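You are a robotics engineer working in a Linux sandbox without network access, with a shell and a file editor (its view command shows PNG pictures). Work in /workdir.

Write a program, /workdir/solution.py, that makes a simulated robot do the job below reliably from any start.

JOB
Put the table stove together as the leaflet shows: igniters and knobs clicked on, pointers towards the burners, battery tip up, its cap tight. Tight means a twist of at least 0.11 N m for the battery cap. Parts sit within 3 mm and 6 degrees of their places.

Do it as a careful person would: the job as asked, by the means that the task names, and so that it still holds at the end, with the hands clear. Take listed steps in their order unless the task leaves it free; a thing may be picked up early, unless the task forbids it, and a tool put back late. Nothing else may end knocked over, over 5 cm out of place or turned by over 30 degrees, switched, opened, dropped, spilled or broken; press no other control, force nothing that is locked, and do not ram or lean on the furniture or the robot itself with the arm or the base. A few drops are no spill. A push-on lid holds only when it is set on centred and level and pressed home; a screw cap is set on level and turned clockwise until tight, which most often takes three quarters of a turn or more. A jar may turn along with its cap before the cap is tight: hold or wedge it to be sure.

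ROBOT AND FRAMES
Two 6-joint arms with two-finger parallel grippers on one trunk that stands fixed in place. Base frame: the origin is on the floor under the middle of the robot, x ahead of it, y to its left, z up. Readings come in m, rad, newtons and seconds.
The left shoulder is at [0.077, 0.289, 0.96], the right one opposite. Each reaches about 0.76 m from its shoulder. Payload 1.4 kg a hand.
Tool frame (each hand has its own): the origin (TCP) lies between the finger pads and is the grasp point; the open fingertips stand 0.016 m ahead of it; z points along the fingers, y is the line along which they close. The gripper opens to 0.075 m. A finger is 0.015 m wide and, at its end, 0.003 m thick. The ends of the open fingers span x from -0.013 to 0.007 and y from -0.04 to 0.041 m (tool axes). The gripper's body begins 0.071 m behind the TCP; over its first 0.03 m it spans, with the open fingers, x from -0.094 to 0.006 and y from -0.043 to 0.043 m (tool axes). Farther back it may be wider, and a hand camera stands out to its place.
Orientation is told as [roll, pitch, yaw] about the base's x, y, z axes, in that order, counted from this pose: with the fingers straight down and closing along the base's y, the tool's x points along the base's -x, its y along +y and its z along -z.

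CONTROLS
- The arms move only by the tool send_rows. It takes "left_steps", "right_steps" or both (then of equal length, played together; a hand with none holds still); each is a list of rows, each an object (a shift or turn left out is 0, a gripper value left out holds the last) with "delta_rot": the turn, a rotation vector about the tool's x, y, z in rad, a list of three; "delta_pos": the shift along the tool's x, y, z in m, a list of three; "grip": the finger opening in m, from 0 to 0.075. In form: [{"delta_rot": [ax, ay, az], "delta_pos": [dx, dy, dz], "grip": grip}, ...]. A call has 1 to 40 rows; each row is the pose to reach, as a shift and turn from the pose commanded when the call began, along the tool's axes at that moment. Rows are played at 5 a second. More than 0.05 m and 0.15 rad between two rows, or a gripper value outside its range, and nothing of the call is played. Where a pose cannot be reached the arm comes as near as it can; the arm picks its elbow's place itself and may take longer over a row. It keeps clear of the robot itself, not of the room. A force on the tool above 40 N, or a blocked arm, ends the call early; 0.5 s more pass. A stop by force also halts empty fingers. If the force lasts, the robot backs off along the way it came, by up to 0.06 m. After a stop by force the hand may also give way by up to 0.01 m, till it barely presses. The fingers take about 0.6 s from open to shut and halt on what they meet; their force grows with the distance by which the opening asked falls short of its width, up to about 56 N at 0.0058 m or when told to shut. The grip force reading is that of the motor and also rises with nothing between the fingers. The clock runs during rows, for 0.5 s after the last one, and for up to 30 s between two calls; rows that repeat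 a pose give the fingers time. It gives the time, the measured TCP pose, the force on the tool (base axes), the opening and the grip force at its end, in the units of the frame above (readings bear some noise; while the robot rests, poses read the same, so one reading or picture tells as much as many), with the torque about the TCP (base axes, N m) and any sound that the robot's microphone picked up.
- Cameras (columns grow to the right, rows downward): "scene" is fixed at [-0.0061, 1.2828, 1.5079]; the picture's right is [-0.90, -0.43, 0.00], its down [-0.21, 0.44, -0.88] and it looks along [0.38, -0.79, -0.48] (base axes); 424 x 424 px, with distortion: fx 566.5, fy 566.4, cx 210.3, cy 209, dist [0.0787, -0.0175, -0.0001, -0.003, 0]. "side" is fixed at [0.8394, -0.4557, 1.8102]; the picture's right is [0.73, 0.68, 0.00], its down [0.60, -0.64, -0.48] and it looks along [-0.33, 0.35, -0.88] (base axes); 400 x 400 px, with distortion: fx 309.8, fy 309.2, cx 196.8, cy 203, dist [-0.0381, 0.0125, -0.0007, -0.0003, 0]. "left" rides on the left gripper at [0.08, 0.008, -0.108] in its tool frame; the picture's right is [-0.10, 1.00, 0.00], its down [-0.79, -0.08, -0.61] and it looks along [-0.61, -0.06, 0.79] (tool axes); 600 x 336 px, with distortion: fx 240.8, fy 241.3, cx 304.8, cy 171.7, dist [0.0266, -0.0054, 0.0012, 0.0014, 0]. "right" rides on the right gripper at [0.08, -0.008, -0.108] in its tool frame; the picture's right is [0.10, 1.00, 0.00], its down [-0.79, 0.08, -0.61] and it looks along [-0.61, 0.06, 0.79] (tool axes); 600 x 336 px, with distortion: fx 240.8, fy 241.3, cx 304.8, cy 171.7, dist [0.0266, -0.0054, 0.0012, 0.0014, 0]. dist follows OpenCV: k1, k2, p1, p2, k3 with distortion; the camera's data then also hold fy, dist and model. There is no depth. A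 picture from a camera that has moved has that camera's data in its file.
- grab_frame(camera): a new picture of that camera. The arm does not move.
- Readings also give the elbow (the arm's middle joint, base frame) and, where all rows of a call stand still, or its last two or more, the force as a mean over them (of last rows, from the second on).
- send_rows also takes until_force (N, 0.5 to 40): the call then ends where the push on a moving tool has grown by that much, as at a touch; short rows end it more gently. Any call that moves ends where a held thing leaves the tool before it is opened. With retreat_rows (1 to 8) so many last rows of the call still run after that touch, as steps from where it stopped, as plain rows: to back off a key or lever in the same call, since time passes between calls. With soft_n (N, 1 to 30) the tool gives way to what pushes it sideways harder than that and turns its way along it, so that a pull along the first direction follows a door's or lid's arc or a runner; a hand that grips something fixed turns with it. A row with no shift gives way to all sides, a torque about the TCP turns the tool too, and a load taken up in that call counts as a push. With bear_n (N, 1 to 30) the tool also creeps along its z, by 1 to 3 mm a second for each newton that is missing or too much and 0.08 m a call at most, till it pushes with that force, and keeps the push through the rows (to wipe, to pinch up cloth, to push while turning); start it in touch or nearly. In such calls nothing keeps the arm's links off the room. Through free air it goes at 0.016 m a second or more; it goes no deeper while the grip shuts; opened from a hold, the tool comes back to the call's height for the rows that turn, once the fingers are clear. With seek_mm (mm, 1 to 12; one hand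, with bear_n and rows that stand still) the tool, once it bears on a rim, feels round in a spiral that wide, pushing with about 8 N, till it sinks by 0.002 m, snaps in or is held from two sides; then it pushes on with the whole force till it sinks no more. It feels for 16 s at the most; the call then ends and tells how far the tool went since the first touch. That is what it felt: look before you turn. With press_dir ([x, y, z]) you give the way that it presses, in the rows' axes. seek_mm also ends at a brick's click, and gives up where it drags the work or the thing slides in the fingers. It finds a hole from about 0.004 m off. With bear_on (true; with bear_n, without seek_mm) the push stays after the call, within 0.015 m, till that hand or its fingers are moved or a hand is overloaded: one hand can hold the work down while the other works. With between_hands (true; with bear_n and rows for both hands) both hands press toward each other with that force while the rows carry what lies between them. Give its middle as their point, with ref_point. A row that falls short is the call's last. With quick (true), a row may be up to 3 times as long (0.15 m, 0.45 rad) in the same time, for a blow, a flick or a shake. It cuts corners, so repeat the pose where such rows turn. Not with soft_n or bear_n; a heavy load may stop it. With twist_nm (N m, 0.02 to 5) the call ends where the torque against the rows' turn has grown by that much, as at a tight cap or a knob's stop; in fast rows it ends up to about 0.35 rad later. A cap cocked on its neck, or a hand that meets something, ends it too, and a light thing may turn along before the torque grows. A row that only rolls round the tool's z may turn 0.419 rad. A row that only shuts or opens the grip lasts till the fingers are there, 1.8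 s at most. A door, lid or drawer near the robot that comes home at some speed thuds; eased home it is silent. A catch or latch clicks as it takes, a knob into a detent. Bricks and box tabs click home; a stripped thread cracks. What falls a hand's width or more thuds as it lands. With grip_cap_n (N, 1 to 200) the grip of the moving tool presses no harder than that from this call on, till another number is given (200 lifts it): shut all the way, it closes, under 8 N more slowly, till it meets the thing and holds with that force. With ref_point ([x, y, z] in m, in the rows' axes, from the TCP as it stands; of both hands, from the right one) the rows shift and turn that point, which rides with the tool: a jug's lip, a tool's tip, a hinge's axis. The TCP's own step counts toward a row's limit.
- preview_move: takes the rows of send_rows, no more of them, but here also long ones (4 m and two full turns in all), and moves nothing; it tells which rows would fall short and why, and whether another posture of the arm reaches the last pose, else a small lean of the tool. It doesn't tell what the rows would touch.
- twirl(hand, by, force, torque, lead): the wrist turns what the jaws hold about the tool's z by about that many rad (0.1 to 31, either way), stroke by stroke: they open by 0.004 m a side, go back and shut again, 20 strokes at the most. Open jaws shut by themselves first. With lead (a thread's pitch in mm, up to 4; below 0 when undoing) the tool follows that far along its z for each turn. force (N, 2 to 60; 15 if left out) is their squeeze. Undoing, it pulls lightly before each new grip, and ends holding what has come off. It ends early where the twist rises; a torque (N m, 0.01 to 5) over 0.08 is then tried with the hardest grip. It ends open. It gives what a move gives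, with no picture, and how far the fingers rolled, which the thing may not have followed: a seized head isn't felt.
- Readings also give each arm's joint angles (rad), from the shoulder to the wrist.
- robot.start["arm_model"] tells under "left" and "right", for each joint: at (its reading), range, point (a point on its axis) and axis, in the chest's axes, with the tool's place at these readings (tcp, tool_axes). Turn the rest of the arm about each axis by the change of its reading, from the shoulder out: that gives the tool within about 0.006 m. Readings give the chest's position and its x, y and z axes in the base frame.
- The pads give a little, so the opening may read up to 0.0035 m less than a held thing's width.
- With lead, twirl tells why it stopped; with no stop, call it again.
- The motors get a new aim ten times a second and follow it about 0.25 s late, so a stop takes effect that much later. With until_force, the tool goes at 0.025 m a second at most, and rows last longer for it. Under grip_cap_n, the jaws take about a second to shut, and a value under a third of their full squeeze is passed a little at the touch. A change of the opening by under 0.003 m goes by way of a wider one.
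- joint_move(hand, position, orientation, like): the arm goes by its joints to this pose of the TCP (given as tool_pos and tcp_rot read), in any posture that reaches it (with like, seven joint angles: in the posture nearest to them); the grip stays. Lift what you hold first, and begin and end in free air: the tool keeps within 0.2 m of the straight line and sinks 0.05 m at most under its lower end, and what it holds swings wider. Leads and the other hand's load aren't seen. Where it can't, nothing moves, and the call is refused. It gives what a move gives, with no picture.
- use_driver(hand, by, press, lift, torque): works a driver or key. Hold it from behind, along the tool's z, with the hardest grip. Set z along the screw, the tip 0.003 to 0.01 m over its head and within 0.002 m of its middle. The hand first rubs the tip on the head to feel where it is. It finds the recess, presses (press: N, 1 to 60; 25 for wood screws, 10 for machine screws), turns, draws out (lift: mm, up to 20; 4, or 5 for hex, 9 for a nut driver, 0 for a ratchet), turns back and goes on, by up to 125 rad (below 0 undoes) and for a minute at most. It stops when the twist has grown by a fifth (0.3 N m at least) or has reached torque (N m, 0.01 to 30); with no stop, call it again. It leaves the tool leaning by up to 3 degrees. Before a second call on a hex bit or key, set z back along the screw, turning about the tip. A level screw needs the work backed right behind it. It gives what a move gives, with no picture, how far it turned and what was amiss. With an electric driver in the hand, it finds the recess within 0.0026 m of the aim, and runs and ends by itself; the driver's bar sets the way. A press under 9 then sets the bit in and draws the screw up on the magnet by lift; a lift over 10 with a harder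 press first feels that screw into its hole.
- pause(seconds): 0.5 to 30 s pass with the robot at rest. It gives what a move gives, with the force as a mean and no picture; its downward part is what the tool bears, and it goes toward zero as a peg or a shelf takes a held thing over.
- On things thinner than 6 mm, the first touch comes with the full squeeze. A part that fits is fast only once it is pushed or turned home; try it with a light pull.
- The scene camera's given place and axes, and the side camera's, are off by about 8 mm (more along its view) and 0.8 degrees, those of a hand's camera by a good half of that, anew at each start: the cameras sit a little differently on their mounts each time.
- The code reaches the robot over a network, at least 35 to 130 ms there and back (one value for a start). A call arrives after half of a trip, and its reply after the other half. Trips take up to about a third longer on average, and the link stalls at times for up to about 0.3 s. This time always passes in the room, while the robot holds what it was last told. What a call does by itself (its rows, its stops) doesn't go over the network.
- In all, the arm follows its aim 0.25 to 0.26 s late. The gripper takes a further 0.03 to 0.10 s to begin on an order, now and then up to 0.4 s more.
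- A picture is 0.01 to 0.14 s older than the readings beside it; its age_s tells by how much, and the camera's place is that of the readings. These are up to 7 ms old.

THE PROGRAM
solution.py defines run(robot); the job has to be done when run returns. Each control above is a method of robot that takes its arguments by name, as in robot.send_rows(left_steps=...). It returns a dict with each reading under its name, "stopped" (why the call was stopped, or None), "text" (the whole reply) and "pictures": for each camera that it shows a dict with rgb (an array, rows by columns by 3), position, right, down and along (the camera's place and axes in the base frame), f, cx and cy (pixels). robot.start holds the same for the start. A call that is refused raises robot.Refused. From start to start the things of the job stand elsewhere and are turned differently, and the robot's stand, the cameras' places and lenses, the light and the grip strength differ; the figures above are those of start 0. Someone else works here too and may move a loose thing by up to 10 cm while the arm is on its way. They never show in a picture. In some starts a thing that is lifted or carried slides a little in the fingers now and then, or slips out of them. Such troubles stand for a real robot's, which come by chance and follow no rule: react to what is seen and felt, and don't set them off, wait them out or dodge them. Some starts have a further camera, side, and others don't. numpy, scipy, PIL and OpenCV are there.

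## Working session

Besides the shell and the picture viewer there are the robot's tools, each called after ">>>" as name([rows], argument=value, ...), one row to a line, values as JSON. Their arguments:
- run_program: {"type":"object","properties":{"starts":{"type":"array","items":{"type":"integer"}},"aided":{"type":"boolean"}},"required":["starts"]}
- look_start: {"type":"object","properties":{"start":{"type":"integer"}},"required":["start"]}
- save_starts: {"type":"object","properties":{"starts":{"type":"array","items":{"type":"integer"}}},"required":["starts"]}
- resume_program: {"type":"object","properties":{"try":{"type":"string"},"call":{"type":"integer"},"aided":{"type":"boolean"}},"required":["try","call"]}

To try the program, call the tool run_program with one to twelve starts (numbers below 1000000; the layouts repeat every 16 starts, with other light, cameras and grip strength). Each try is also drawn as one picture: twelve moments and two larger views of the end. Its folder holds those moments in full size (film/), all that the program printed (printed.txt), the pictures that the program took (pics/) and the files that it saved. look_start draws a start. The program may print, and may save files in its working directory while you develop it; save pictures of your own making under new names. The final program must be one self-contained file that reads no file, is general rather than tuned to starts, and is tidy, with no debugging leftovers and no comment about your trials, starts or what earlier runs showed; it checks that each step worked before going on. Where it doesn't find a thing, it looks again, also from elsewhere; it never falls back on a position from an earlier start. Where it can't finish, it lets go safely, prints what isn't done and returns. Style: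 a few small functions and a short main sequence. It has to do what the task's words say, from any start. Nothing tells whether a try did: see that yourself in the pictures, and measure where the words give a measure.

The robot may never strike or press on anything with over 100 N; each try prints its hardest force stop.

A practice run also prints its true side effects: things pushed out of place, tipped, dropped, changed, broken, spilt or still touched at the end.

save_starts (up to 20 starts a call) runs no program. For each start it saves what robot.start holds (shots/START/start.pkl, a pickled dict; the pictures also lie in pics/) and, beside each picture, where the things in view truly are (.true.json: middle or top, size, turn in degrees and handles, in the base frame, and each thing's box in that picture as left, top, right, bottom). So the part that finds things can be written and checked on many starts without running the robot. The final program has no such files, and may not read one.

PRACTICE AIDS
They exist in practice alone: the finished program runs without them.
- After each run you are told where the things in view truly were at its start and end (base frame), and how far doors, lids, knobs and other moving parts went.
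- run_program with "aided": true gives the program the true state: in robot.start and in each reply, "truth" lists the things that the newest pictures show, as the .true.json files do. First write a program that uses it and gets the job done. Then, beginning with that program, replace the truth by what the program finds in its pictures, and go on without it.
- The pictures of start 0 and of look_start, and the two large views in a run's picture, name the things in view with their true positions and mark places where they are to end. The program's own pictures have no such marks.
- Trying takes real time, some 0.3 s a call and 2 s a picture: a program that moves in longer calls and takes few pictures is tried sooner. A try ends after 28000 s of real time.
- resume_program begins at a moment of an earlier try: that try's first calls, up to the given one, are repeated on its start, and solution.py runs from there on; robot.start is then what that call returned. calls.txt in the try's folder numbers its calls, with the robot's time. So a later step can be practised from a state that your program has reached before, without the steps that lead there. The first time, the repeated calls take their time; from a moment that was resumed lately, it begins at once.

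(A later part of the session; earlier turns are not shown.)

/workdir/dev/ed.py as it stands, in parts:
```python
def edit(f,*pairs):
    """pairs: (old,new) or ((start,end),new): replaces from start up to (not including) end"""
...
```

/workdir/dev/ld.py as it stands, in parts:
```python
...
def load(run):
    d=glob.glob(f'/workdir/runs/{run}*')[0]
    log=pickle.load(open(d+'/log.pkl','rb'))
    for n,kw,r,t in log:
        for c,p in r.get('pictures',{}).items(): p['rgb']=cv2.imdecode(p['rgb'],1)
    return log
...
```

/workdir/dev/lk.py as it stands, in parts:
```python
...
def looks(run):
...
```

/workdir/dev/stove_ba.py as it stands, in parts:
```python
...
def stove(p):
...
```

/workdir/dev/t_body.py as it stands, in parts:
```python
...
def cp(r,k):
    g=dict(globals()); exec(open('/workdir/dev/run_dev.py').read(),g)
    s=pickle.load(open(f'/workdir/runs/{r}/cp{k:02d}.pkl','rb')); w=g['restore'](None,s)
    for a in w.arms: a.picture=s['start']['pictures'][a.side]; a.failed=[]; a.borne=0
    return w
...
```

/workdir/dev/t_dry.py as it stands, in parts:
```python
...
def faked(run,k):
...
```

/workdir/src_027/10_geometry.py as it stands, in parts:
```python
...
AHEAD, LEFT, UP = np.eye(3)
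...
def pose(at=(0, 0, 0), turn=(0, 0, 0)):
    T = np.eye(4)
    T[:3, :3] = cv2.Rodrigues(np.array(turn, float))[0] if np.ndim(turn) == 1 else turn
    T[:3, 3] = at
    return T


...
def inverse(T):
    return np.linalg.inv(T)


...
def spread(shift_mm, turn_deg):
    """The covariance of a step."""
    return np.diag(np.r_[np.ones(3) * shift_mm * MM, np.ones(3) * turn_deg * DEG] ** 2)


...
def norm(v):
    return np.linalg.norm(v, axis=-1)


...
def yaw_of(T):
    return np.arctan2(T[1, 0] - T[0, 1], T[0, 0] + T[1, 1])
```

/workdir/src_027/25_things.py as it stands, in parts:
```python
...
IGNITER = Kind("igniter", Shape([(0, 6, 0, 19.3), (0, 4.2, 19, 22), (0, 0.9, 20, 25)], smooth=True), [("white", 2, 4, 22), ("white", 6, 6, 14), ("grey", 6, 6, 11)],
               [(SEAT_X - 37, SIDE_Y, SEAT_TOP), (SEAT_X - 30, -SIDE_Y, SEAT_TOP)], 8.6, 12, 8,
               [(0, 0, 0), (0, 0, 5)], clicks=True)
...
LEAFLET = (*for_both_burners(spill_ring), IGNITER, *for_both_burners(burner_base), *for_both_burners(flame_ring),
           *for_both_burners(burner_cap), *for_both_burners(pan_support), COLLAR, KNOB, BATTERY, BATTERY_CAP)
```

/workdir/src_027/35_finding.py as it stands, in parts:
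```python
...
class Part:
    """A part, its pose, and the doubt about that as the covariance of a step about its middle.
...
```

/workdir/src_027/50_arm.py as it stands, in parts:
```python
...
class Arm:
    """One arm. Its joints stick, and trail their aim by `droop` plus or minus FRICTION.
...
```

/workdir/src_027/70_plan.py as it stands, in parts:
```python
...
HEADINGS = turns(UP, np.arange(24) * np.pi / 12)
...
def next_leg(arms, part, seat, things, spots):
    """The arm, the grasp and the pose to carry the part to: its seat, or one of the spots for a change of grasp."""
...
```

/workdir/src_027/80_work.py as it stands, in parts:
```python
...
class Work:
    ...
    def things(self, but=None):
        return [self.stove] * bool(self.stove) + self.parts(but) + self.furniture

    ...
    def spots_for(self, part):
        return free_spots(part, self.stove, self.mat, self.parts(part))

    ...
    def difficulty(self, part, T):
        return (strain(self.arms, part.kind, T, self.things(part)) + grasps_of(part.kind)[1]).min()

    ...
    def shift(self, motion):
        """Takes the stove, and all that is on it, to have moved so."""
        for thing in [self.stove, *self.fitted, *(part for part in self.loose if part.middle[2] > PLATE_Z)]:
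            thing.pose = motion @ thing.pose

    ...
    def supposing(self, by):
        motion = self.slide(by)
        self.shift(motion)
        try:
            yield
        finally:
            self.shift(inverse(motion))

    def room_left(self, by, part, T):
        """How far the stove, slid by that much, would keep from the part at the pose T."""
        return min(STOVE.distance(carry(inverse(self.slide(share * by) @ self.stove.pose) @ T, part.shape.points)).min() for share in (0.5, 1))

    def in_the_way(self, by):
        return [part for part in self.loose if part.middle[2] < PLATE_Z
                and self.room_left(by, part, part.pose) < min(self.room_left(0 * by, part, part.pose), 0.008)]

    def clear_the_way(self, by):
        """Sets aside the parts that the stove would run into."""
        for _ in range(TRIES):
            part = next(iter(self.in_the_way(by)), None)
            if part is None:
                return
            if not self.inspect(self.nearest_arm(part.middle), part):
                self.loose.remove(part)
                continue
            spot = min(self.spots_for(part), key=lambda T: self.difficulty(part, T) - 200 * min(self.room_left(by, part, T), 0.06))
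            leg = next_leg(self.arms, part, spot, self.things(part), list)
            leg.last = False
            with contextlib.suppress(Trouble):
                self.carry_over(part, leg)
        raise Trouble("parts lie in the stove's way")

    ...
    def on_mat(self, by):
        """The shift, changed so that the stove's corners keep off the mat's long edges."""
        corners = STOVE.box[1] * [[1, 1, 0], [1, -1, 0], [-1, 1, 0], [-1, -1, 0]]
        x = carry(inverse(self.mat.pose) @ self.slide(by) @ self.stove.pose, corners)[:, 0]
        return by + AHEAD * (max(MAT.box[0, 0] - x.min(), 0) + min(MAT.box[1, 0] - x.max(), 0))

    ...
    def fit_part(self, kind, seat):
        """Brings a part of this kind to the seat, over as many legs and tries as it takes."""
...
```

```bash
cd /workdir/dev; cat > t_l5c.py <<'E'
from t_dry import *
w=cp('027_start1173',3); A=looks('027_start1173'); L=A[max(k for k in A if k<=410)]
K={k.name:k for k in LEAFLET}
w.shift([T for n,T in L.things if n=='stove'][0]@inverse(w.stove.pose))
w.loose=[Part(K[n],T,spread(1,1)) for n,T in L.things if n in K and T[2,3]<.79]
print([(p.kind.name,(p.middle*1e3).round().tolist()) for p in w.loose]); print(w.stove.pose[:3,3],w.mat.pose[:3,3])
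p=[p for p in w.loose if p.kind is IGNITER][0]
pickle.dump(([(q.kind.name,q.pose) for q in w.loose],w.stove.pose),open('cache/l5.pkl','wb'))
t=time.time()
for size in (0.035,0.07,0.11,0.15):
  for h in HEADINGS[::3]:
    by=w.on_mat(size*h[:3,0])
    with w.supposing(by): c=w.difficulty(p,p.pose)
    if c<np.inf: print((by*1e3).round(),'%.1f'%c,[q.kind.name for q in w.in_the_way(by)],'%.1f'%(c + 3 + 130 * norm(by) + 100 * max(by[0], 0) + 10 * len(w.in_the_way(by))))
print(time.time()-t)
E
python t_l5c.py; cd ..; sed -n '/== 3 /,$p' runs/027_start1173/trace.txt | grep -vE '  (stove|appr|push|ease|load|send)|inspect True 0.[34].* at 48' | cut -c1-170 | tail -32; cat src/25_things.py | sed -n 1,90p
```

```text
[('large pan support', [648.0, 477.0, 779.0]), ('large burner cap', [431.0, 436.0, 758.0]), ('small burner cap', [442.0, -519.0, 758.0]), ('small pan support', [636.0, -484.0, 777.0]), ('knob', [488.0, 206.0, 758.0]), ('knob collar', [401.0, 345.0, 754.0]), ('large flame ring', [525.0, 279.0, 754.0]), ('small flame ring', [374.0, -387.0, 755.0]), ('battery cap', [427.0, 267.0, 763.0]), ('knob collar', [369.0, -206.0, 752.0]), ('knob', [529.0, -487.0, 760.0]), ('large burner base', [367.0, 92.0, 754.0]), ('battery', [370.0, -100.0, 763.0]), ('small burner base', [511.0, -397.0, 761.0]), ('igniter', [722.0, -99.0, 763.0])]
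[ 0.53 -0.03  0.81] [ 0.56 -0.04  0.75]
[ 0. 70.  0.] 6.7 ['knob', 'battery'] 38.8
[-13.  49.   0.] 13.8 ['knob', 'knob collar', 'battery'] 53.4
[ 15. 110.   0.] 6.7 ['knob', 'large flame ring', 'battery'] 55.7
[-1. 78.  0.] 6.7 ['knob', 'battery'] 39.8
[ 57. 106.   0.] 16.7 ['knob', 'large flame ring'] 61.0
[ 32. 150.   0.] 2.6 ['knob', 'large flame ring'] 48.8
[ 12. 106.   0.] 6.7 ['knob', 'large flame ring', 'battery'] 54.7
[-38.   0.   0.] 30.6 ['knob collar', 'large burner base', 'battery'] 68.6
2.687957286834717
396   plan left inf True
405  inspect True 0.56 moved 2.5 -0.1 0.4 at 721.8 -99.4 750.0 tilt 0
486 TROUBLE clear_the_way parts lie in the stove's way
486 TROUBLE move_stove parts lie in the stove's way
486   plan left inf True
495  inspect True 0.55 moved -1.0 -0.0 0.7 at 720.8 -99.4 750.7 tilt 0
576 TROUBLE clear_the_way parts lie in the stove's way
576 TROUBLE move_stove parts lie in the stove's way
576   plan left inf True
586  inspect True 0.56 moved 2.3 0.4 -1.3 at 723.0 -99.0 749.4 tilt 0
667 TROUBLE clear_the_way parts lie in the stove's way
667 TROUBLE move_stove parts lie in the stove's way
667   plan left inf True
672  inspect True 0.46 moved -3.8 -0.0 2.2 at 719.3 -99.0 751.6 tilt 0
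753 TROUBLE clear_the_way parts lie in the stove's way
753 TROUBLE move_stove parts lie in the stove's way
801  search 3 ['0.25 523.5 -140.8 817.8']
801   plan right 29.5 False
811  inspect False 0.25 moved 0.0 0.0 0.0 at 511.0 -141.1 817.7 tilt 89
861  search 4 ['0.24 757.5 -156.7 751.6']
861   plan left inf True
870  inspect True 0.28 moved 0.8 0.8 0.2 at 764.2 -166.9 751.4 tilt 88
870   plan right 52.9 False
874   recheck 0.18 sur 0.3 step -0.3 0.1 0.1 
877   recheck 0.17 sur 0.2 step -0.1 -0.1 0.2 
881 TROUBLE recheck it has been moved
881 TROUBLE pick it has been moved
881   plan right 46.6 False
890  inspect True 0.29 moved 1.6 1.4 3.0 at 766.0 -165.2 754.4 tilt 87
890   plan right 33.6 False
894 FAILED 3 cap
895 END cpu 1282
# ---------------------------------------------------------------- the stove and its parts (in mm)

# The stove's frame: the middle of its top plate, x from the knobs to the burners, the large burner at +y.
MAT_Z, PLATE_Z = 0.75, 0.805
LEVELS = MAT_Z - 0.003, PLATE_Z
SEAT_X, KNOB_X, SIDE_Y, SEAT_TOP = 31.4, -77.3, 95.9, 11.4
STOVE = Shape(
    [disc for y, r, pin in ((SIDE_Y, 44.25, 37), (-SIDE_Y, 37.25, 30)) for disc in (
        (14.5, r, 0, SEAT_TOP, SEAT_X, y), (0, 2.1, SEAT_TOP, 20, SEAT_X - pin, y),
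        (0, 11.6, 0, 2, KNOB_X, y), (0, 4, 2, 19.3, KNOB_X, y))] + [(8, 11.3, 0, 13.2, KNOB_X, 0)],
    [((-109.8, -190, -55), (109.8, 190, 0))], lowest=-1)
# In the mat's frame: the table and two bins at its back, and the leaflet that leans back between them.
MAT = Shape(bars=[((-180, -520, -40), (180, 520, 0))], skin=4)
TABLE = Shape(bars=[((-250, -800, -60), (500, 800, -10)), ((205, 420, -10), (400, 700, 85)), ((205, -700, -10), (400, -420, 85))], skin=6)
BOARD, BOARD_POSE = Shape(bars=[((0, -212, 0), (30, 212, 300))], skin=4), pose([0.208, 0, -0.01], LEFT * 27.5 * DEG)


class Kind:
    """A sort of part.

    paint: rings (colour, inner and outer radius, height) by which it is known; the first one is searched for.
    seats: where parts of this sort belong on the stove; sink: how far they go down from the first touch;
    drop: how much of that they fall, as the fingers can't follow.
    width and tip: what the fingers span, and how high over the part's foot their tips stay.
    offsets: other holds, from its axis and that height; folds: in how many turns it looks the same (0: in all).
    play: how far from its seat it may appear and yet be in it.
    """

    def __init__(self, name, shape, paint, seats, sink, width, tip, offsets=((0, 0, 0),), folds=0, yaw=0, drop=0, play=3, clicks=False):
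        self.name, self.shape, self.paint, self.folds, self.clicks = name, shape, paint, folds, clicks
        self.seats = [pose(np.array(seat) * MM, UP * yaw * DEG) for seat in seats]
        self.sink, self.drop, self.width, self.tip, self.play = np.array([sink, drop, width, tip, play]) * MM
        self.offsets, self.slender = np.array(offsets) * MM, shape.top > 3 * shape.radius


def spill_ring(size, r, y):
    rim = r * 8 / 7 + 32.85
    return Kind(size + " spill ring", Shape([(rim - 1.3, rim, 0, 12.5), (r + 16, rim - 0.5, 0, 0.6)]),
                [("grey", r + 18, rim - 4, 12.5)], [(SEAT_X, y, 0)], SEAT_TOP, 4.5, 4, [(0, rim - 1.5, 0), (0, 1.5 - rim, 0)])


def burner_base(size, r, y):
    return Kind(size + " burner base", Shape([(8, r, 10, 18.6), (8, r - 6.8, 18, 22), (8, 14, 0, 10.5)]),
                [("dark", 0, 6, 22), ("grey", 10, r - 8, 22)], [(SEAT_X, y, 2.5)], 9, 2 * r, 11.5)


def flame_ring(size, r, y):
    return Kind(size + " flame ring", Shape([(r - 5.1, r, 0, 11.6)]),
                [("brass", r - 4.5, r - 0.5, 11.6)], [(SEAT_X, y, 21)], 3.5, 2 * r, 3)


def burner_cap(size, r, y):
    return Kind(size + " burner cap", Shape([(0, r + 0.8, 4.8, 10.5), (0, r - 7, 0, 9), (0, r * 0.64, 6, 13.5)], dark=True, lowest=4),
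                [("dark", 0, r - 1, 13.5)], [(SEAT_X, y, 27)], 5.5, 2 * r + 2, 3.5)


def pan_support(size, r, y):
    ring, tip = r * 8 / 7 + 40.35, r - 3.5
    bars = [bar for R in turns(UP, np.arange(4) * np.pi / 2)[:, :3, :3] for bar in (
        (R @ [ring - 5.9, -2.6, 4], R @ [ring - 0.5, 2.6, 55]), (R @ [tip, -2.8, 47], R @ [ring - 5, 2.8, 55]))]
    return Kind(size + " pan support", Shape([(ring - 6.25, ring, 0, 10)], bars, dark=True),
                [("dark", ring - 5.5, ring - 1, 10)], [(SEAT_X, y, 0)], 12.5, 6.5, 44,
                [(tip + 15, 0, 0), (-tip - 15, 0, 0), (8 - ring, 0, 0)], folds=4, yaw=45)


def for_both_burners(make):
    return make("large", 29, SIDE_Y), make("small", 22, -SIDE_Y)


IGNITER = Kind("igniter", Shape([(0, 6, 0, 19.3), (0, 4.2, 19, 22), (0, 0.9, 20, 25)], smooth=True), [("white", 2, 4, 22), ("white", 6, 6, 14), ("grey", 6, 6, 11)],
               [(SEAT_X - 37, SIDE_Y, SEAT_TOP), (SEAT_X - 30, -SIDE_Y, SEAT_TOP)], 8.6, 12, 8,
               [(0, 0, 0), (0, 0, 5)], clicks=True)
COLLAR = Kind("knob collar", Shape([(12.2, 22, 0, 8.2)]), [("red", 13.5, 20.5, 8.2)],
              [(KNOB_X, SIDE_Y, 0), (KNOB_X, -SIDE_Y, 0)], 2, 44, 2, play=1.5)
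KNOB = Kind("knob", Shape([(0, 17, 0, 15), (0, 15.7, 14, 22)], dark=True), [("dark", 0, 14, 22), ("dark", 17, 17, 12)],
            [(KNOB_X, SIDE_Y, 9), (KNOB_X, -SIDE_Y, 9)], 10.5, 34, 6, folds=1, clicks=True)
KNOB_IN_DETAIL = Shape([(0, 17.1, 0, 9.8), (0, 17, 9, 18), (0, 15, 17, 22)], [((2, -1.55, 20), (15.4, 1.55, 22.8))])
BATTERY = Kind("battery", Shape([(0, 7, 0, 35), (0, 7, 35, 49)]),
               [("green", 7, 7, 20), ("green", 7, 7, 5), ("green", 7, 7, 10), ("grey", 7, 7, 40), ("grey", 7, 7, 44)],
               [(KNOB_X, 0, -33)], 46, 14, 37, [(0, 0, 0), (0, 0, -10)], drop=12)
BATTERY_CAP = Kind("battery cap", Shape([(0, 16.5, 0, 21.4), (0, 9.9, 20, 27.3)]), [("orange", 0, 8, 27.3), ("dark", 16.5, 16.5, 14)],
                   [(KNOB_X, 0, 6)], 8, 33, 7)
THREAD, PITCH = 6 * MM, 2 * MM
LEAFLET = (*for_both_burners(spill_ring), IGNITER, *for_both_burners(burner_base), *for_both_burners(flame_ring),
           *for_both_burners(burner_cap), *for_both_burners(pan_support), COLLAR, KNOB, BATTERY, BATTERY_CAP)
```

```bash
cd /workdir; python - <<'E'
import sys; sys.path.insert(0,'dev')
from ed import edit
edit('src/80_work.py',("""            spot = min(self.spots_for(part), key=lambda T: self.difficulty(part, T) - 200 * min(self.room_left(by, part, T), 0.06))
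            leg = next_leg(self.arms, part, spot, self.things(part), list)
            leg.last = False
""","""            legs = [next_leg(self.arms, part, spot @ pose(turn=UP * yaw_of(part.pose)), self.things(part), list) for spot in self.spots_for(part)]
            leg = min(legs, key=lambda leg: leg.cost - 200 * min(self.room_left(by, part, leg.target), 0.06))
            leg.last = False
            if leg.cost == np.inf:
                break
"""))
E
cd dev; cat > t_l5d.py <<'E'
from t_dry import *
w,f=faked('027_start1173',3); th,S=pickle.load(open('cache/l5.pkl','rb')); K={k.name:k for k in LEAFLET}
w.shift(S@inverse(w.stove.pose)); w.loose=[Part(K[n],T,spread(1,1)) for n,T in th]
p=[p for p in w.loose if p.kind is IGNITER][0]
co=w.carry_over
def c(part,leg): print('carry',part.kind.name,leg.arm.side,'%.1f'%leg.cost,(leg.target[:3,3]*1e3).round(),leg.last,flush=True); co(part,leg)
w.carry_over=c
dr=Arm.drag
def d(arm,by): T=arm.tool; print('drag',arm.side,(by*1e3).round(),'z',T[:3,2].round(2),'y',T[:3,1].round(2)); return dr(arm,by)
Arm.drag=d
t=time.time(); w.fit_part(IGNITER,IGNITER.seats[1]); print(time.time()-t,f.n)
E
python t_l5d.py; grep -n -B2 -A22 'way clear.* [0-9-]*\.[0-9] 0.0' ../runs/026_start1157/trace.txt | grep -E 'push|drag|way|refind' | tail -30 | cut -c1-130
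```

```text
carry knob left 1.6 [475. 351. 750.] False
carry battery right 0.4 [ 383. -307.  750.] False
drag left [ 0. 70.  0.] z [-0.   -0.79 -0.61] y [ 1.  0. -0.]
  drag [ 0. 70.  0.] the stove was not found again [-0.05  0.06]
carry igniter right 11.0 [506. -69. 816.] True
89.328289270401 84
445-637   push -0.9 12.5 5.4 F 5.2 -8.9 -4.7 moved 1.8 -6.7 5.1 snap
446-638   push -1.3 13.6 5.9 F 5.2 -10.6 -5.5 moved 2.1 -8.8 5.3 snap
448-640   push -1.7 15.1 6.6 F 0.2 0.2 -0.5 moved 17.2 31.5 0.9 snap
449-641  drag left -1.4 24.7 0.0 got 16.2 53.0 0.0 gap 0.2 pitch 59
450-649 TROUBLE refind_stove the stove was not found again
451-649 TROUBLE drag_stove the stove was not found again
787:1136  way clear -19.9 0.0 0.0
795-1150   push -12.0 0.0 5.2 F 4.2 -2.1 -3.7 moved -12.1 -2.2 -11.7 
796-1151  drag left -19.9 0.0 0.0 got -21.8 -1.6 -0.0 gap 0.0 pitch 58
797-1159 TROUBLE refind_stove the stove was not found again
798-1159 TROUBLE drag_stove the stove was not found again
802:1213  way clear 14.9 0.0 0.0
806-1223   push 12.0 0.0 5.2 F -2.1 -2.7 -1.1 moved 50.9 -18.9 40.4 
807-1224  drag right 14.9 0.0 0.0 got 59.5 -17.1 0.0 gap 0.0 pitch 63
808-1233 TROUBLE refind_stove the stove was not found again
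809-1233 TROUBLE drag_stove the stove was not found again
1020:1695  way clear -65.1 0.0 0.0
1028-1708   push -12.0 0.0 5.2 F 16.1 -2.3 -6.3 moved 8.8 -1.3 1.3 
1029-1709   push -13.6 0.2 5.8 F 14.9 -1.6 -8.1 moved 8.2 -1.1 1.2 
1031-1710   push -15.0 0.4 6.5 F 14.3 -0.6 -5.9 moved 9.0 -1.6 2.7 pop
1032-1711   push -16.6 0.7 7.2 F 13.9 -0.8 -7.3 moved 9.6 -1.4 3.4 pop
1033-1712   push -18.4 1.0 7.9 F 14.9 -0.8 -6.7 moved 8.8 -1.8 4.6 pop
1034-1713   push -20.0 1.3 8.6 F 14.5 -1.0 -5.9 moved 8.1 -1.4 6.2 pop
1035-1714   push -21.4 1.6 9.2 F 5.7 -0.7 -0.6 moved -2.7 -5.5 6.2 pop
1036-1715   push -20.1 2.6 8.7 F 3.5 -0.2 -0.3 moved -7.4 -4.3 1.4 pop
1037-1716   push -18.3 3.5 8.0 F 6.2 -1.9 -0.8 moved -4.5 -1.5 1.2 pop
1038-1717   push -17.2 3.7 7.6 F 8.6 -2.0 -3.8 moved -6.4 0.1 -6.3 pop
1039-1718  drag left -65.1 0.0 0.0 got -70.8 0.6 -0.0 gap 9.4 pitch 59
1040-1726 TROUBLE refind_stove the stove was not found again
1041-1726 TROUBLE drag_stove the stove was not found again
```

```bash
cd /workdir; RAW=1 H=70 S=400 python dev/lk.py 027_start1172:594-615,752-759
```

```text
(no output)
```

View /workdir/v/a.png

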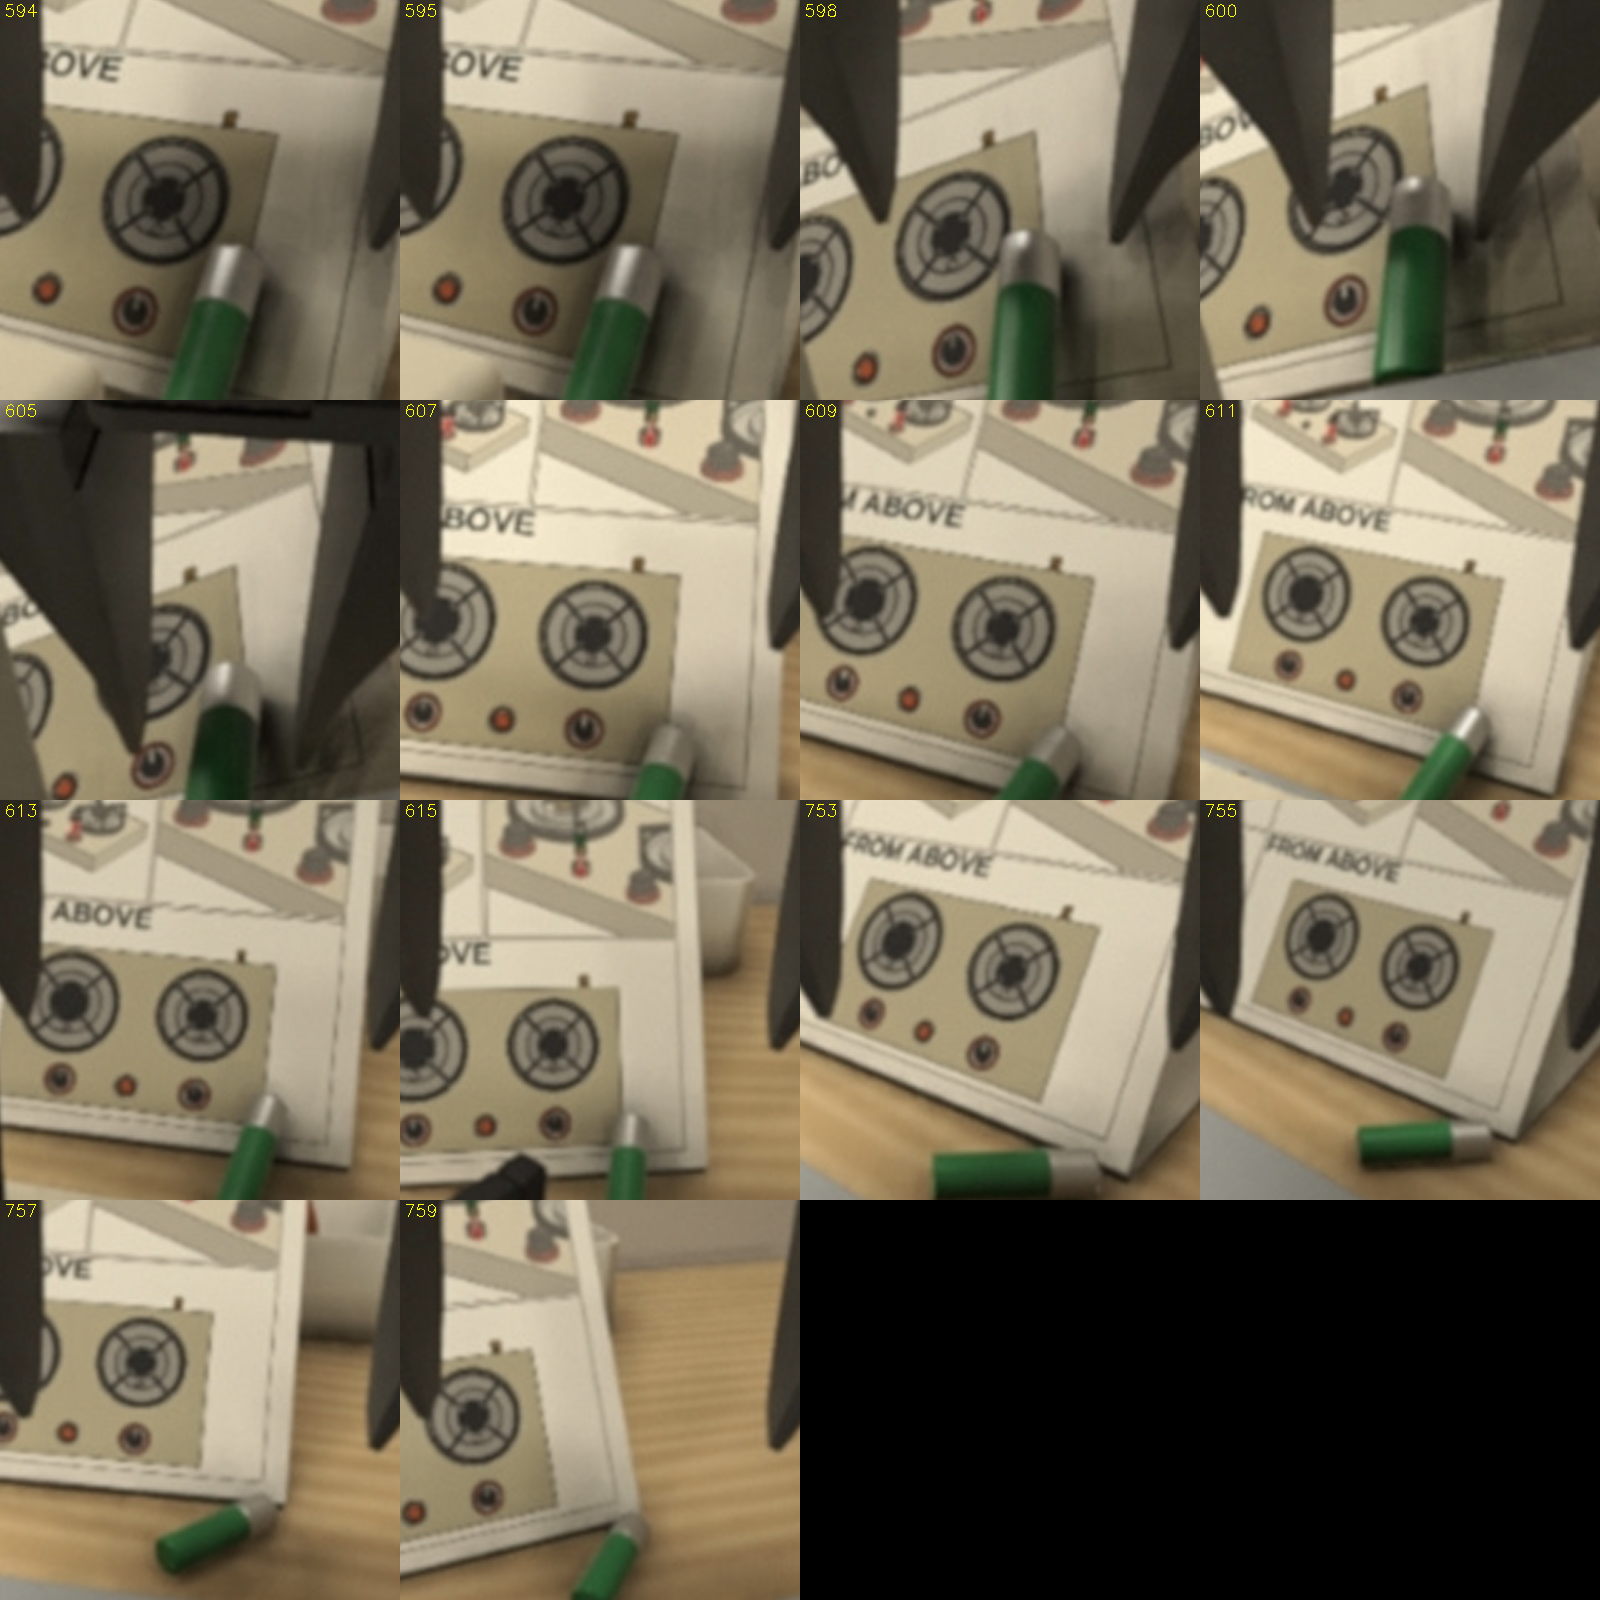

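```bash
cd /workdir; grep -E 'push|drag|way|refind' runs/026_start1157/trace.txt | awk '$1<650' | tail -48 | cut -c1-110; grep -hE ' drag | refind' runs/02[3-7]*/trace.txt | grep -v TROUBLE | awk '{ if ($2=="drag" && ($5>15 || $5<-15)) {print; p=1} else if (p) {print; p=0} }' | head -30
```

```text
527   push 10.7 23.5 11.1 F -16.3 -20.9 -2.4 moved -8.3 -19.5 3.5 
528   push 11.4 25.0 11.8 F -17.0 -22.1 -0.1 moved -9.5 -23.0 3.7 
529   push 12.2 26.6 12.6 F -17.9 -23.4 1.7 moved -10.7 -26.0 3.8 
530   push 13.0 28.1 13.3 F -17.4 -25.5 4.2 moved -11.9 -29.1 3.7 
531   push 13.7 29.6 14.0 F -18.8 -25.8 3.3 moved -13.2 -32.5 3.9 
532   push 14.5 31.2 14.8 F -20.3 -28.0 5.7 moved -14.7 -35.6 4.3 
533   push 15.3 32.7 15.5 F -20.3 -30.1 7.1 moved -15.8 -38.7 4.4 
534   push 16.0 34.2 16.3 F -13.4 -21.2 1.5 moved -9.1 -27.8 3.9 
535  drag right 27.1 70.0 0.0 got 17.5 42.6 0.0 gap 22.5 pitch 45
539  refind -0.9 -1.0 yaw 1.1 from origin -67.9 29.0 -3.5
539  way clear 10.6 29.8 0.0
548   push 4.0 11.3 5.2 F -9.0 -13.3 -2.6 moved -2.0 -7.5 1.4 
549   push 4.4 12.6 5.7 F -9.4 -15.3 -2.8 moved -2.6 -9.1 1.9 
550   push 4.9 14.2 6.4 F -10.2 -15.7 -4.4 moved -2.7 -9.2 2.4 
551   push 5.4 15.8 7.2 F -9.0 -16.6 -4.1 moved -3.0 -9.5 2.7 
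552   push 5.9 17.5 7.9 F -9.3 -17.8 -4.2 moved -3.0 -9.6 2.7 
553   push 6.5 19.2 8.7 F -9.9 -17.5 -2.0 moved -3.2 -10.1 2.7 
554   push 7.0 20.9 9.5 F -10.7 -18.5 -2.5 moved -4.4 -13.3 2.6 
555   push 7.6 22.6 10.2 F -12.5 -19.3 -3.2 moved -5.6 -16.3 3.0 
556   push 8.1 24.2 11.0 F -13.2 -21.6 -2.2 moved -6.7 -19.5 3.1 
557   push 8.7 25.8 11.7 F -16.2 -22.0 -0.8 moved -7.9 -23.0 3.2 
558   push 9.3 27.4 12.5 F -16.1 -24.2 1.2 moved -8.9 -25.9 3.2 
559   push 9.8 29.0 13.2 F -17.2 -25.4 2.2 moved -10.2 -29.2 3.6 
560   push 10.3 30.6 13.9 F -17.0 -25.8 3.3 moved -11.2 -32.6 3.9 
561  drag right 10.6 29.8 0.0 got 0.8 2.3 0.0 gap 22.1 pitch 45
565  refind -1.0 -4.3 yaw 0.2 from origin -68.1 26.6 -3.6
565  way clear 10.8 32.1 0.0
575   push 3.8 11.4 5.2 F -2.1 -12.7 -7.2 moved -1.9 -5.6 0.4 snap
576   push 4.1 12.3 5.6 F -4.4 -13.4 -9.0 moved -3.1 -8.3 0.2 snap
577   push 4.7 13.7 6.2 F -3.3 -15.0 -10.3 moved -3.0 -9.0 0.2 snap
578   push 5.2 15.3 6.9 F -3.6 -14.5 -7.6 moved -2.7 -8.2 0.9 snap
579   push 5.6 16.7 7.6 F -2.1 -15.8 -8.5 moved -2.6 -8.3 1.3 snap
580   push 6.1 18.2 8.2 F -5.8 -17.4 -10.3 moved -2.8 -8.7 1.2 snap
581   push 6.5 19.7 8.9 F -7.1 -20.1 -11.8 moved -3.5 -10.6 1.3 snap
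582   push 7.1 21.3 9.7 F -6.9 -16.0 -10.3 moved 0.7 0.2 1.2 snap
583   push 6.5 20.1 9.1 F -8.8 -18.8 -10.5 moved -3.1 -8.3 1.1 snap
585   push 6.9 21.1 9.6 F -0.1 0.9 0.2 moved 36.4 55.1 2.0 snap
586  drag left 10.8 32.1 0.0 got 50.7 97.4 0.0 gap 0.0 pitch 46
594 TROUBLE refind_stove the stove was not found again
594 TROUBLE drag_stove the stove was not found again
626  way clear -1.4 24.7 0.0
636   push -0.7 12.0 5.2 F 6.3 -8.1 -4.2 moved 1.4 -3.7 3.9 snap
637   push -0.9 12.5 5.4 F 5.2 -8.9 -4.7 moved 1.8 -6.7 5.1 snap
638   push -1.3 13.6 5.9 F 5.2 -10.6 -5.5 moved 2.1 -8.8 5.3 snap
640   push -1.7 15.1 6.6 F 0.2 0.2 -0.5 moved 17.2 31.5 0.9 snap
641  drag left -1.4 24.7 0.0 got 16.2 53.0 0.0 gap 0.2 pitch 59
649 TROUBLE refind_stove the stove was not found again
649 TROUBLE drag_stove the stove was not found again
158  drag right 24.7 24.7 0.0 got 24.4 24.8 -0.0 gap 22.5 pitch 54
375  drag right -83.6 -0.0 0.0 got -85.0 -4.7 0.0 gap 22.9 pitch 59
750  drag left 0.0 70.0 0.0 got -6.8 69.1 0.0 gap 21.9 pitch 57
754  refind -3.8 -19.5 yaw -9.5 from origin -10.6 49.6
776  drag right 10.6 20.4 0.0 got 5.2 8.0 0.0 gap 22.5 pitch 52
780  refind 0.6 -3.8 yaw -0.0 from origin -4.7 53.8
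801  drag right 4.7 16.2 0.0 got 1.0 2.2 0.0 gap 22.3 pitch 46
807  refind -1.9 -2.4 yaw 0.1 from origin -5.7 53.7
953  drag left 3.4 -31.8 0.0 got 0.7 -27.1 0.0 gap 22.2 pitch 47
957  refind -1.1 8.4 yaw 2.1 from origin -6.1 35.0
553  drag right 0.0 49.5 0.0 got -4.3 44.4 0.0 gap 22.6 pitch 49
557  refind -0.3 -9.8 yaw -6.2 from origin -88.1 32.2
651  drag left 66.4 -33.8 0.0 got 15.2 -9.6 0.0 gap 22.0 pitch 53
655  refind -0.9 0.8 yaw 1.2 from origin -71.8 35.0
675  drag left 52.2 -25.0 0.0 got 6.6 -4.2 -0.0 gap 22.0 pitch 53
679  refind -1.3 0.7 yaw 0.1 from origin -66.6 31.5
706  drag right 47.0 -21.5 0.0 got 36.1 -11.9 0.0 gap 22.2 pitch 51
710  refind -4.9 2.2 yaw -1.6 from origin -35.4 21.8
954  drag left 17.4 -16.0 0.0 got 1.7 -1.8 0.0 gap 23.1 pitch 52
958  refind -1.3 1.4 yaw -0.1 from origin -34.7 28.6
1061  drag left 16.4 -17.1 0.0 got 1.9 -1.9 0.0 gap 23.0 pitch 52
1065  refind -1.2 2.6 yaw -0.1 from origin -32.6 31.8
1125  drag left 16.9 -16.4 0.0 got 1.7 -1.3 0.0 gap 22.9 pitch 51
1129  refind -1.2 0.9 yaw -0.0 from origin -32.1 31.4
1150  drag right 16.4 -16.0 0.0 got 1.8 -1.2 0.0 gap 22.7 pitch 52
1154  refind 0.4 1.4 yaw -0.1 from origin -29.9 31.6
1176  drag left 14.1 -16.2 0.0 got 1.3 -1.7 0.0 gap 22.9 pitch 52
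1180  refind -0.3 2.1 yaw -0.2 from origin -29.0 32.0
270  drag left 4.5 -49.5 0.0 got 1.4 -47.9 0.0 gap 22.7 pitch 50
274  refind -4.7 11.3 yaw 6.6 from origin 32.2 -35.4
```

```bash
cd /workdir; cat src/35_finding.py | sed -n 1,266p
```

```text
# ---------------------------------------------------------------- finding parts

def ramp(x, zero, one):
    return np.clip((x - zero) / (one - zero), 0, 1)


def mat_colour(view, stove):
    """The colour of the grey mat, as the plate's cream shows it."""
    points = carry(stove.pose, lattice((-100, 100, 12), (-180, 180, 20), (0, 0, 1)))
    return np.percentile(view.at(view.rgb, view.pixel(points[view.shows(points)])), 65, axis=0) / [1.62, 1.56, 1.41]


def colours_of(view):
    """How much each pixel is of each colour, from 0 to 255."""
    if view.colours is None:
        r, g, b = np.moveaxis(view.rgb / view.grey.astype(np.float32), -1, 0)
        light = (r + g + b) / 3
        red, yellow = (r - g) / (light + 0.05), (g - b) / (light + 0.05)
        plain = ramp(np.hypot(red, yellow), 0.26, 0.14)
        spot = (view.rgb + np.float32(1)) / (cv2.medianBlur(view.rgb, 55) + np.float32(1))
        whitish = ramp(light, 0.55, 0.85) * ramp(np.hypot(red, yellow), 0.32, 0.18)
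        white = whitish * ramp(spot[..., 2], 1.05, 1.25)
        shares = {
            "dark": ramp(light, 0.75, 0.45) * ramp(np.hypot(red, yellow), 0.45, 0.25),
            "grey": ramp(light, 0.35, 0.55) * plain,
            "white": white,
            "white on cream": np.maximum(white, whitish * ramp(spot[..., 2] / spot[..., 0], 1.03, 1.09)),
            "wood": ramp(red + yellow, 0.15, 0.3),
            "red": ramp(red, 0.3, 0.55) * ramp(yellow, 0.28, 0.15),
            "orange": ramp(red, 0.45, 0.65) * ramp(yellow, 0.15, 0.28),
            "brass": ramp(yellow, 0.33, 0.48) * ramp(red, 0.6, 0.45) * ramp(red, -0.05, 0.05),
            "green": ramp(yellow - red, 0.1, 0.3) * ramp(red, -0.08, -0.25)}
        view.colours = {colour: np.uint8(255 * share) for colour, share in shares.items()}
    return view.colours


def paint_in(view, colour, height):
    return colours_of(view)["white on cream" if colour == "white" and height > PLATE_Z - 0.01 else colour]


class Part:
    """A part, its pose, and the doubt about that as the covariance of a step about its middle.

    Shadows spoil colours, so a part that was seen or held before is granted at least the likeness `familiar`.
    """

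    def __init__(self, kind, T, cov, shape=None, familiar=0):
        self.kind, self.shape, self.pose, self.cov = kind, shape or kind.shape, T, cov
        self.familiar, self.home, self.troubles = familiar, False, 0

    @property
    def middle(self):
        return carry(self.pose, UP * self.shape.top / 2)

    @property
    def lying(self):
        return tilt_of(self.pose) > 50 * DEG

    def shown(self, view, others):
        """The share of the part that the view shows."""
        points = carry(self.pose, self.shape.points[::5])
        return visible(view, points, others).mean()

    def painted(self, view, T, others):
        """How well the colours agree with the part at this pose."""
        shares, ring = [], turns(UP, np.arange(24) * np.pi / 12)[:, :3, 0]
        for colour, inner, outer, z in self.kind.paint:
            points = carry(T, (ring * np.resize(np.linspace(inner, outer, 5), 24)[:, None] + UP * z) * MM)
            points = points[visible(view, points, [placed(self.shape, T), *others])]
            if len(points):
                shares.append(view.at(paint_in(view, colour, T[2, 3]), view.pixel(points)).mean() / 255)
        return np.mean(shares) if shares else 0.0

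    def has_ends(self, view, T):
        """How clearly the colour changes at the ends of a lying part, which tells it from a stretch of some long edge."""
        axis = carry(T, np.outer([-0.35, -0.2, 0.2, 0.35, 0.5, 0.65, 1.15, 1.3], UP * self.shape.top))
        below, foot, head, above = np.log1p(view.at(view.rgb, view.pixel(axis)).reshape(4, 2, 3).mean(1))
        return ramp(abs(below - foot).max() + abs(head - above).max(), 0.15, 0.45)

    def has_pin(self, view, T):
        """How clearly a speck shows at the tip, as the igniter's metal pin does."""
        tip, size = carry(T, UP * 0.0235), view.lens["f"] * MM / norm(view.eye - T[:3, 3])
        patch = cv2.getRectSubPix(view.rgb, (41, 41), tuple(view.pixel(tip).clip(0, view.rgb.shape[1::-1])))
        light = cv2.GaussianBlur(np.log1p(patch.mean(-1, dtype=np.float32)), (0, 0), 0.4 * size)
        dip = cv2.morphologyEx(light, cv2.MORPH_BLACKHAT, cv2.getStructuringElement(cv2.MORPH_ELLIPSE, (int(4.5 * size) | 1,) * 2))
        near = view.pixel(tip + lattice(*[(-1.5, 1.5, 3)] * 3)) - view.pixel(tip) + 20
        return ramp(view.at(dip - cv2.GaussianBlur(dip, (0, 0), 3 * size), near).max(), 0.02, 0.12)

    def doubtful(self, things):
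        """A mark against a part that floats, is sunk in the stove or the furniture, or may be a piece of the leaflet's print."""
        points = carry(self.pose, self.shape.points[::7])
        gaps = {thing.shape: thing.shape.distance(carry(inverse(thing.pose), points)).min() for thing in things
                if not isinstance(thing, Part) or thing.home}
        return 0.25 * ramp(abs(min(gaps.values())), 0.006, 0.013) + 0.12 * (gaps.get(BOARD, 1) < 0.015) * (1 - self.familiar)

    def match(self, view, others, slack, tries=2):
        """Fits the part to a view whose own place is in doubt by `slack`; the score tells how well that went."""
        found = fit(view, [self], self.middle, self.cov + slack, others, tries)
        T = nudged(self.pose, found.step, self.middle)
        likeness = ramp(self.painted(view, T, others), 0.05, 0.6) * (self.has_ends(view, T) if self.lying else 1)
        found.score = found.support * max(likeness, self.familiar)
        if self.kind is IGNITER and self.familiar < 1:
            found.score *= 0.5 + 0.6 * self.has_pin(view, T)
        return found

    def take_in(self, found, slack):
        prior = self.cov + slack
        gain = self.cov @ np.linalg.inv(prior)
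        self.pose = nudged(self.pose, gain @ found.step, self.middle)
        self.cov = self.cov - gain @ (prior - found.cov) @ gain.T


def in_sight(eye, points, things):
    """Whether none of the things stands between the eye and each point."""
    clear = np.ones(len(points), bool)
    for thing in things:
        back = inverse(thing.pose)
        clear &= ~thing.shape.hides(carry(back, points), carry(back, eye))
    return clear


def visible(view, points, things):
    return view.shows(points) & in_sight(view.eye, points, things)


def stove_guesses(view):
    """Poses of the stove that put its two burner seats on circles in the picture."""
    plane, apart = Plane(view, PLATE_Z + SEAT_TOP * MM), 2 * SIDE_Y * MM
    large, small = (plane.peaks(plane.circles(r), 7, 0.04) for r in STOVE.discs[[0, 4], 1])
    pairs = sorted(((s + t, a, b) for s, a in large for t, b in small if abs(norm(a - b) - apart) < 0.035), key=lambda pair: -pair[0])
    return [pose(view.eye + ((a + b) / 2 - view.eye) * apart / norm(a - b), UP * np.arctan2(b[0] - a[0], a[1] - b[1]))
            @ pose(np.array([-SEAT_X, 0, -SEAT_TOP]) * MM) for _, a, b in pairs[:4]]


def stove_sighting(view):
    """The stove's pose as it appears in the view, or None."""
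    best = 0.47, None
    for seen in stove_guesses(view):
        for needed in (0.15, 0.25, best[0]):
            pivot = carry(seen, [SEAT_X * MM, 0, 0])
            found = fit(view, [placed(STOVE, seen)], pivot, spread([3, 3, 5], [3, 3.5, 1.2]), tries=12)
            seen = nudged(seen, found.step, pivot)
            if found.support < needed:
                break
        else:
            best = found.support, seen
    return best[1]


def mat_under(stove, views):
    """The mat, laid round the stove so that the table's wood begins at its edges."""
    maps = np.zeros((len(Plane.X), len(Plane.Y), 2), np.float32)
    for view in views:
        plane = Plane(view, MAT_Z, stove)
        maps[plane.cells] += np.dstack([plane.laid(colours_of(view)["wood"]) / 255 * plane.weights, plane.weights])

    def best_shift(T, axis):
        half, other = MAT.bars[0, 1, [axis, 1 - axis]] / MM
        spans = ((-half - 110, half + 110, int(half) + 111), (-other, other, 120))
        cells = (carry(T, lattice(*spans[::1 - 2 * axis], (0, 0, 1)))[:, 1::-1] - [Plane.Y[0], Plane.X[0]]) / Plane.CELL
        shape = (spans[1 - axis][2], spans[axis][2], 2)
        wood, weight = cv2.remap(maps, np.float32(cells).reshape(shape), None, cv2.INTER_LINEAR).sum(axis).T
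        rise = np.convolve(wood / (weight + 1), [1, 1, 1, 1, 0, -1, -1, -1, -1], "same")
        scores = rise[int(half):] - rise[:-int(half)]
        return scores.max(), (np.argmax(scores) - 55) * 2 * MM

    options = []
    for yaw in np.arange(-8, 8.1, 0.2) * DEG:
        T = pose([*stove.pose[:2, 3], MAT_Z], UP * yaw) @ pose(-0.02 * AHEAD)
        (along, x), (across, y) = best_shift(T, 0), best_shift(T, 1)
        options.append((2 * along + across, T @ pose([x, y, 0])))
    return placed(MAT, max(options, key=lambda option: option[0])[1])


def likely_places(view, kinds, level, possible):
    """For each kind, where the view looks like such a part standing at about that level, and how much."""
    plane, places = Plane(view, level + 0.012), {}
    for kind in kinds:
        colour, inner, outer, z = kind.paint[0]
        inner, outer, around = (0, 5, 15) if kind.slender else (inner, outer, outer + 5)
        share = plane.laid(paint_in(view, colour, level)) / np.float32(255)
        score = plane.mean(share, inner * MM, outer * MM)
        if colour != "grey":
            score -= plane.mean(share, around * MM, (around + 5) * MM) * (2 if kind.slender else 1)
        if not kind.slender:
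            score *= ramp(plane.circles(kind.shape.discs[0, 1]), -0.05, 0.6)
        height = level + z * MM
        peaks = [(value, view.eye + (place - view.eye) * (height - view.eye[2]) / (place[2] - view.eye[2]))
                 for value, place in plane.peaks(score, 20 * len(kind.seats), 0.02) if value > 0.1]
        places[kind] = [(value, place) for value, place in peaks if possible(kind, place)][:5 * len(kind.seats)]
    return places


def guesses_at(place, kind, view):
    """The ways in which a part of this kind may stand, lean over the mat's edge or lie, with its paint at the place."""
    ray, z = (place - view.eye) / (place - view.eye)[2], kind.paint[0][3] * MM
    leans = [(0, 0)] + [(0.3, way) for way in np.arange(4) * np.pi / 2 if kind.folds != 4]
    if kind.slender:
        leans = [(0, 0)] + [(lean, way) for lean, ways in ((np.pi / 2, 12), (1.15, 6), (0.8, 6)) for way in np.arange(ways) * 2 * np.pi / ways]
    for (lean, way), yaw in itertools.product(leans, (0, 30, 60) if kind.folds == 4 else (0,)):
        turn, lying = pose(turn=UP * way) @ pose(turn=LEFT * lean) @ pose(turn=UP * (yaw * DEG - way)), lean > 1
        cov = spread([2.5, 2.5, 1], [8, 8, 12 if kind.slender else 1] if lean else [3, 3, 10 if kind.folds == 4 else 1])
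        cov[:3, :3] += np.outer(ray, ray) * (5 * MM) ** 2
        cov[:3, :3] += np.outer(turn[:3, 2], turn[:3, 2]) * (lying * 5 * MM) ** 2
        paint_at = place + ray * (kind.shape.radius - z if lying else 0)
        yield Part(kind, pose(paint_at) @ turn @ pose(-UP * (0.42 * kind.shape.top if lying else z)), cov)


def best_pose(guesses, views, others, slack):
    """The guess that the views, in their order, bear out best, improved by them."""
    for part in guesses:
        part.scores, part.score = [], 0
    for view, kept in zip(views, (5, 3, 2, 1, 1)):
        for part in guesses:
            found = part.match(view, others, slack, 1 if len(guesses) > 5 else 2)
            part.scores.append(found.score - 0.004 * found.surprise ** 2)
            if found.score > 0.25:
                part.take_in(found, slack)
            counted = sorted(part.scores)[len(part.scores) // 4:]
            part.score = sum(counted) / max(len(counted) + 0.3, 1.7) - 0.04 * (tilt_of(part.pose) > 8 * DEG)
            part.score -= part.doubtful(others)
        guesses = sorted(guesses, key=lambda part: -part.score)[:kept]
    return guesses[0]


def overlap(part, place, radius=0):
    local = carry(inverse(part.pose), place)
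    return norm(local - UP * local[2].clip(0, part.shape.top)) < max(part.shape.radius + 0.003, radius, 0.012)


def candidates(kind, views, places, things, slack, tried):
    """Parts of this kind at the places on which the views agree most, other than those in `tried`, to which they are added."""
    def open_to(view, place):
        return norm(view.eye - place) < 0.52 and visible(view, place[None], things)[0]

    known = [thing for thing in things if isinstance(thing, Part) and (not thing.home or thing.kind.paint[0][0] == kind.paint[0][0])]
    votes = [(value, place, view) for view, found in zip(views, places) for value, place in found[kind]
             if open_to(view, place) and not any(overlap(part, place) for part in known)]
    ranked, parts = [], []
    for value, place, view in votes:
        showing = [other for other in views if open_to(other, place)]
        agreeing = sum(max([v for v, p, by in votes if by is other and norm(p - place) < 0.018], default=0) for other in showing)
        ranked.append((agreeing / (len(showing) + 1) + 0.3 * value - 0.3 * norm(view.eye - place), place, view, showing))
    for _, place, view, showing in sorted(ranked, key=lambda entry: -entry[0]):
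        if len(parts) < 3 * len(kind.seats) and all(norm(place - other) > max(kind.shape.radius / 2, 0.018) for other in tried):
            tried.append(place)
            guesses = list(guesses_at(place, kind, view))
            shares = {other: guesses[0].shown(other, things) for other in showing}
            showing = [other for other in showing if other is view or shares[other] > 0.6]
            showing.sort(key=lambda other: norm(other.eye - place) - 0.1 * (other is view) - shares[other])
            parts.append(best_pose(guesses, showing, things, slack))
    return [part for part in parts if not any(overlap(other, part.middle) for other in known)]


def find_parts(kinds, views, things, possible, level=LEVELS[0]):
    """The most convincing parts that fit side by side at possible places; `kinds` names each kind as often as it is wanted."""
    places, tried = [likely_places(view, set(kinds), level, possible) for view in views], {kind: [] for kind in kinds}
    wanted, parts, chosen = list(kinds), [], []
    for needed in (0.5, 0.35, 0.2):
        for kind in dict.fromkeys(wanted):
            parts += candidates(kind, views, places, things + chosen, spread(2, 0.5), tried[kind])
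        for part in sorted(parts, key=lambda part: -part.score):
            if part.score > needed and part.kind in wanted and not any(overlap(other, part.middle, part.shape.radius) for other in chosen):
                chosen.append(part)
                wanted.remove(part.kind)
    return chosen
```

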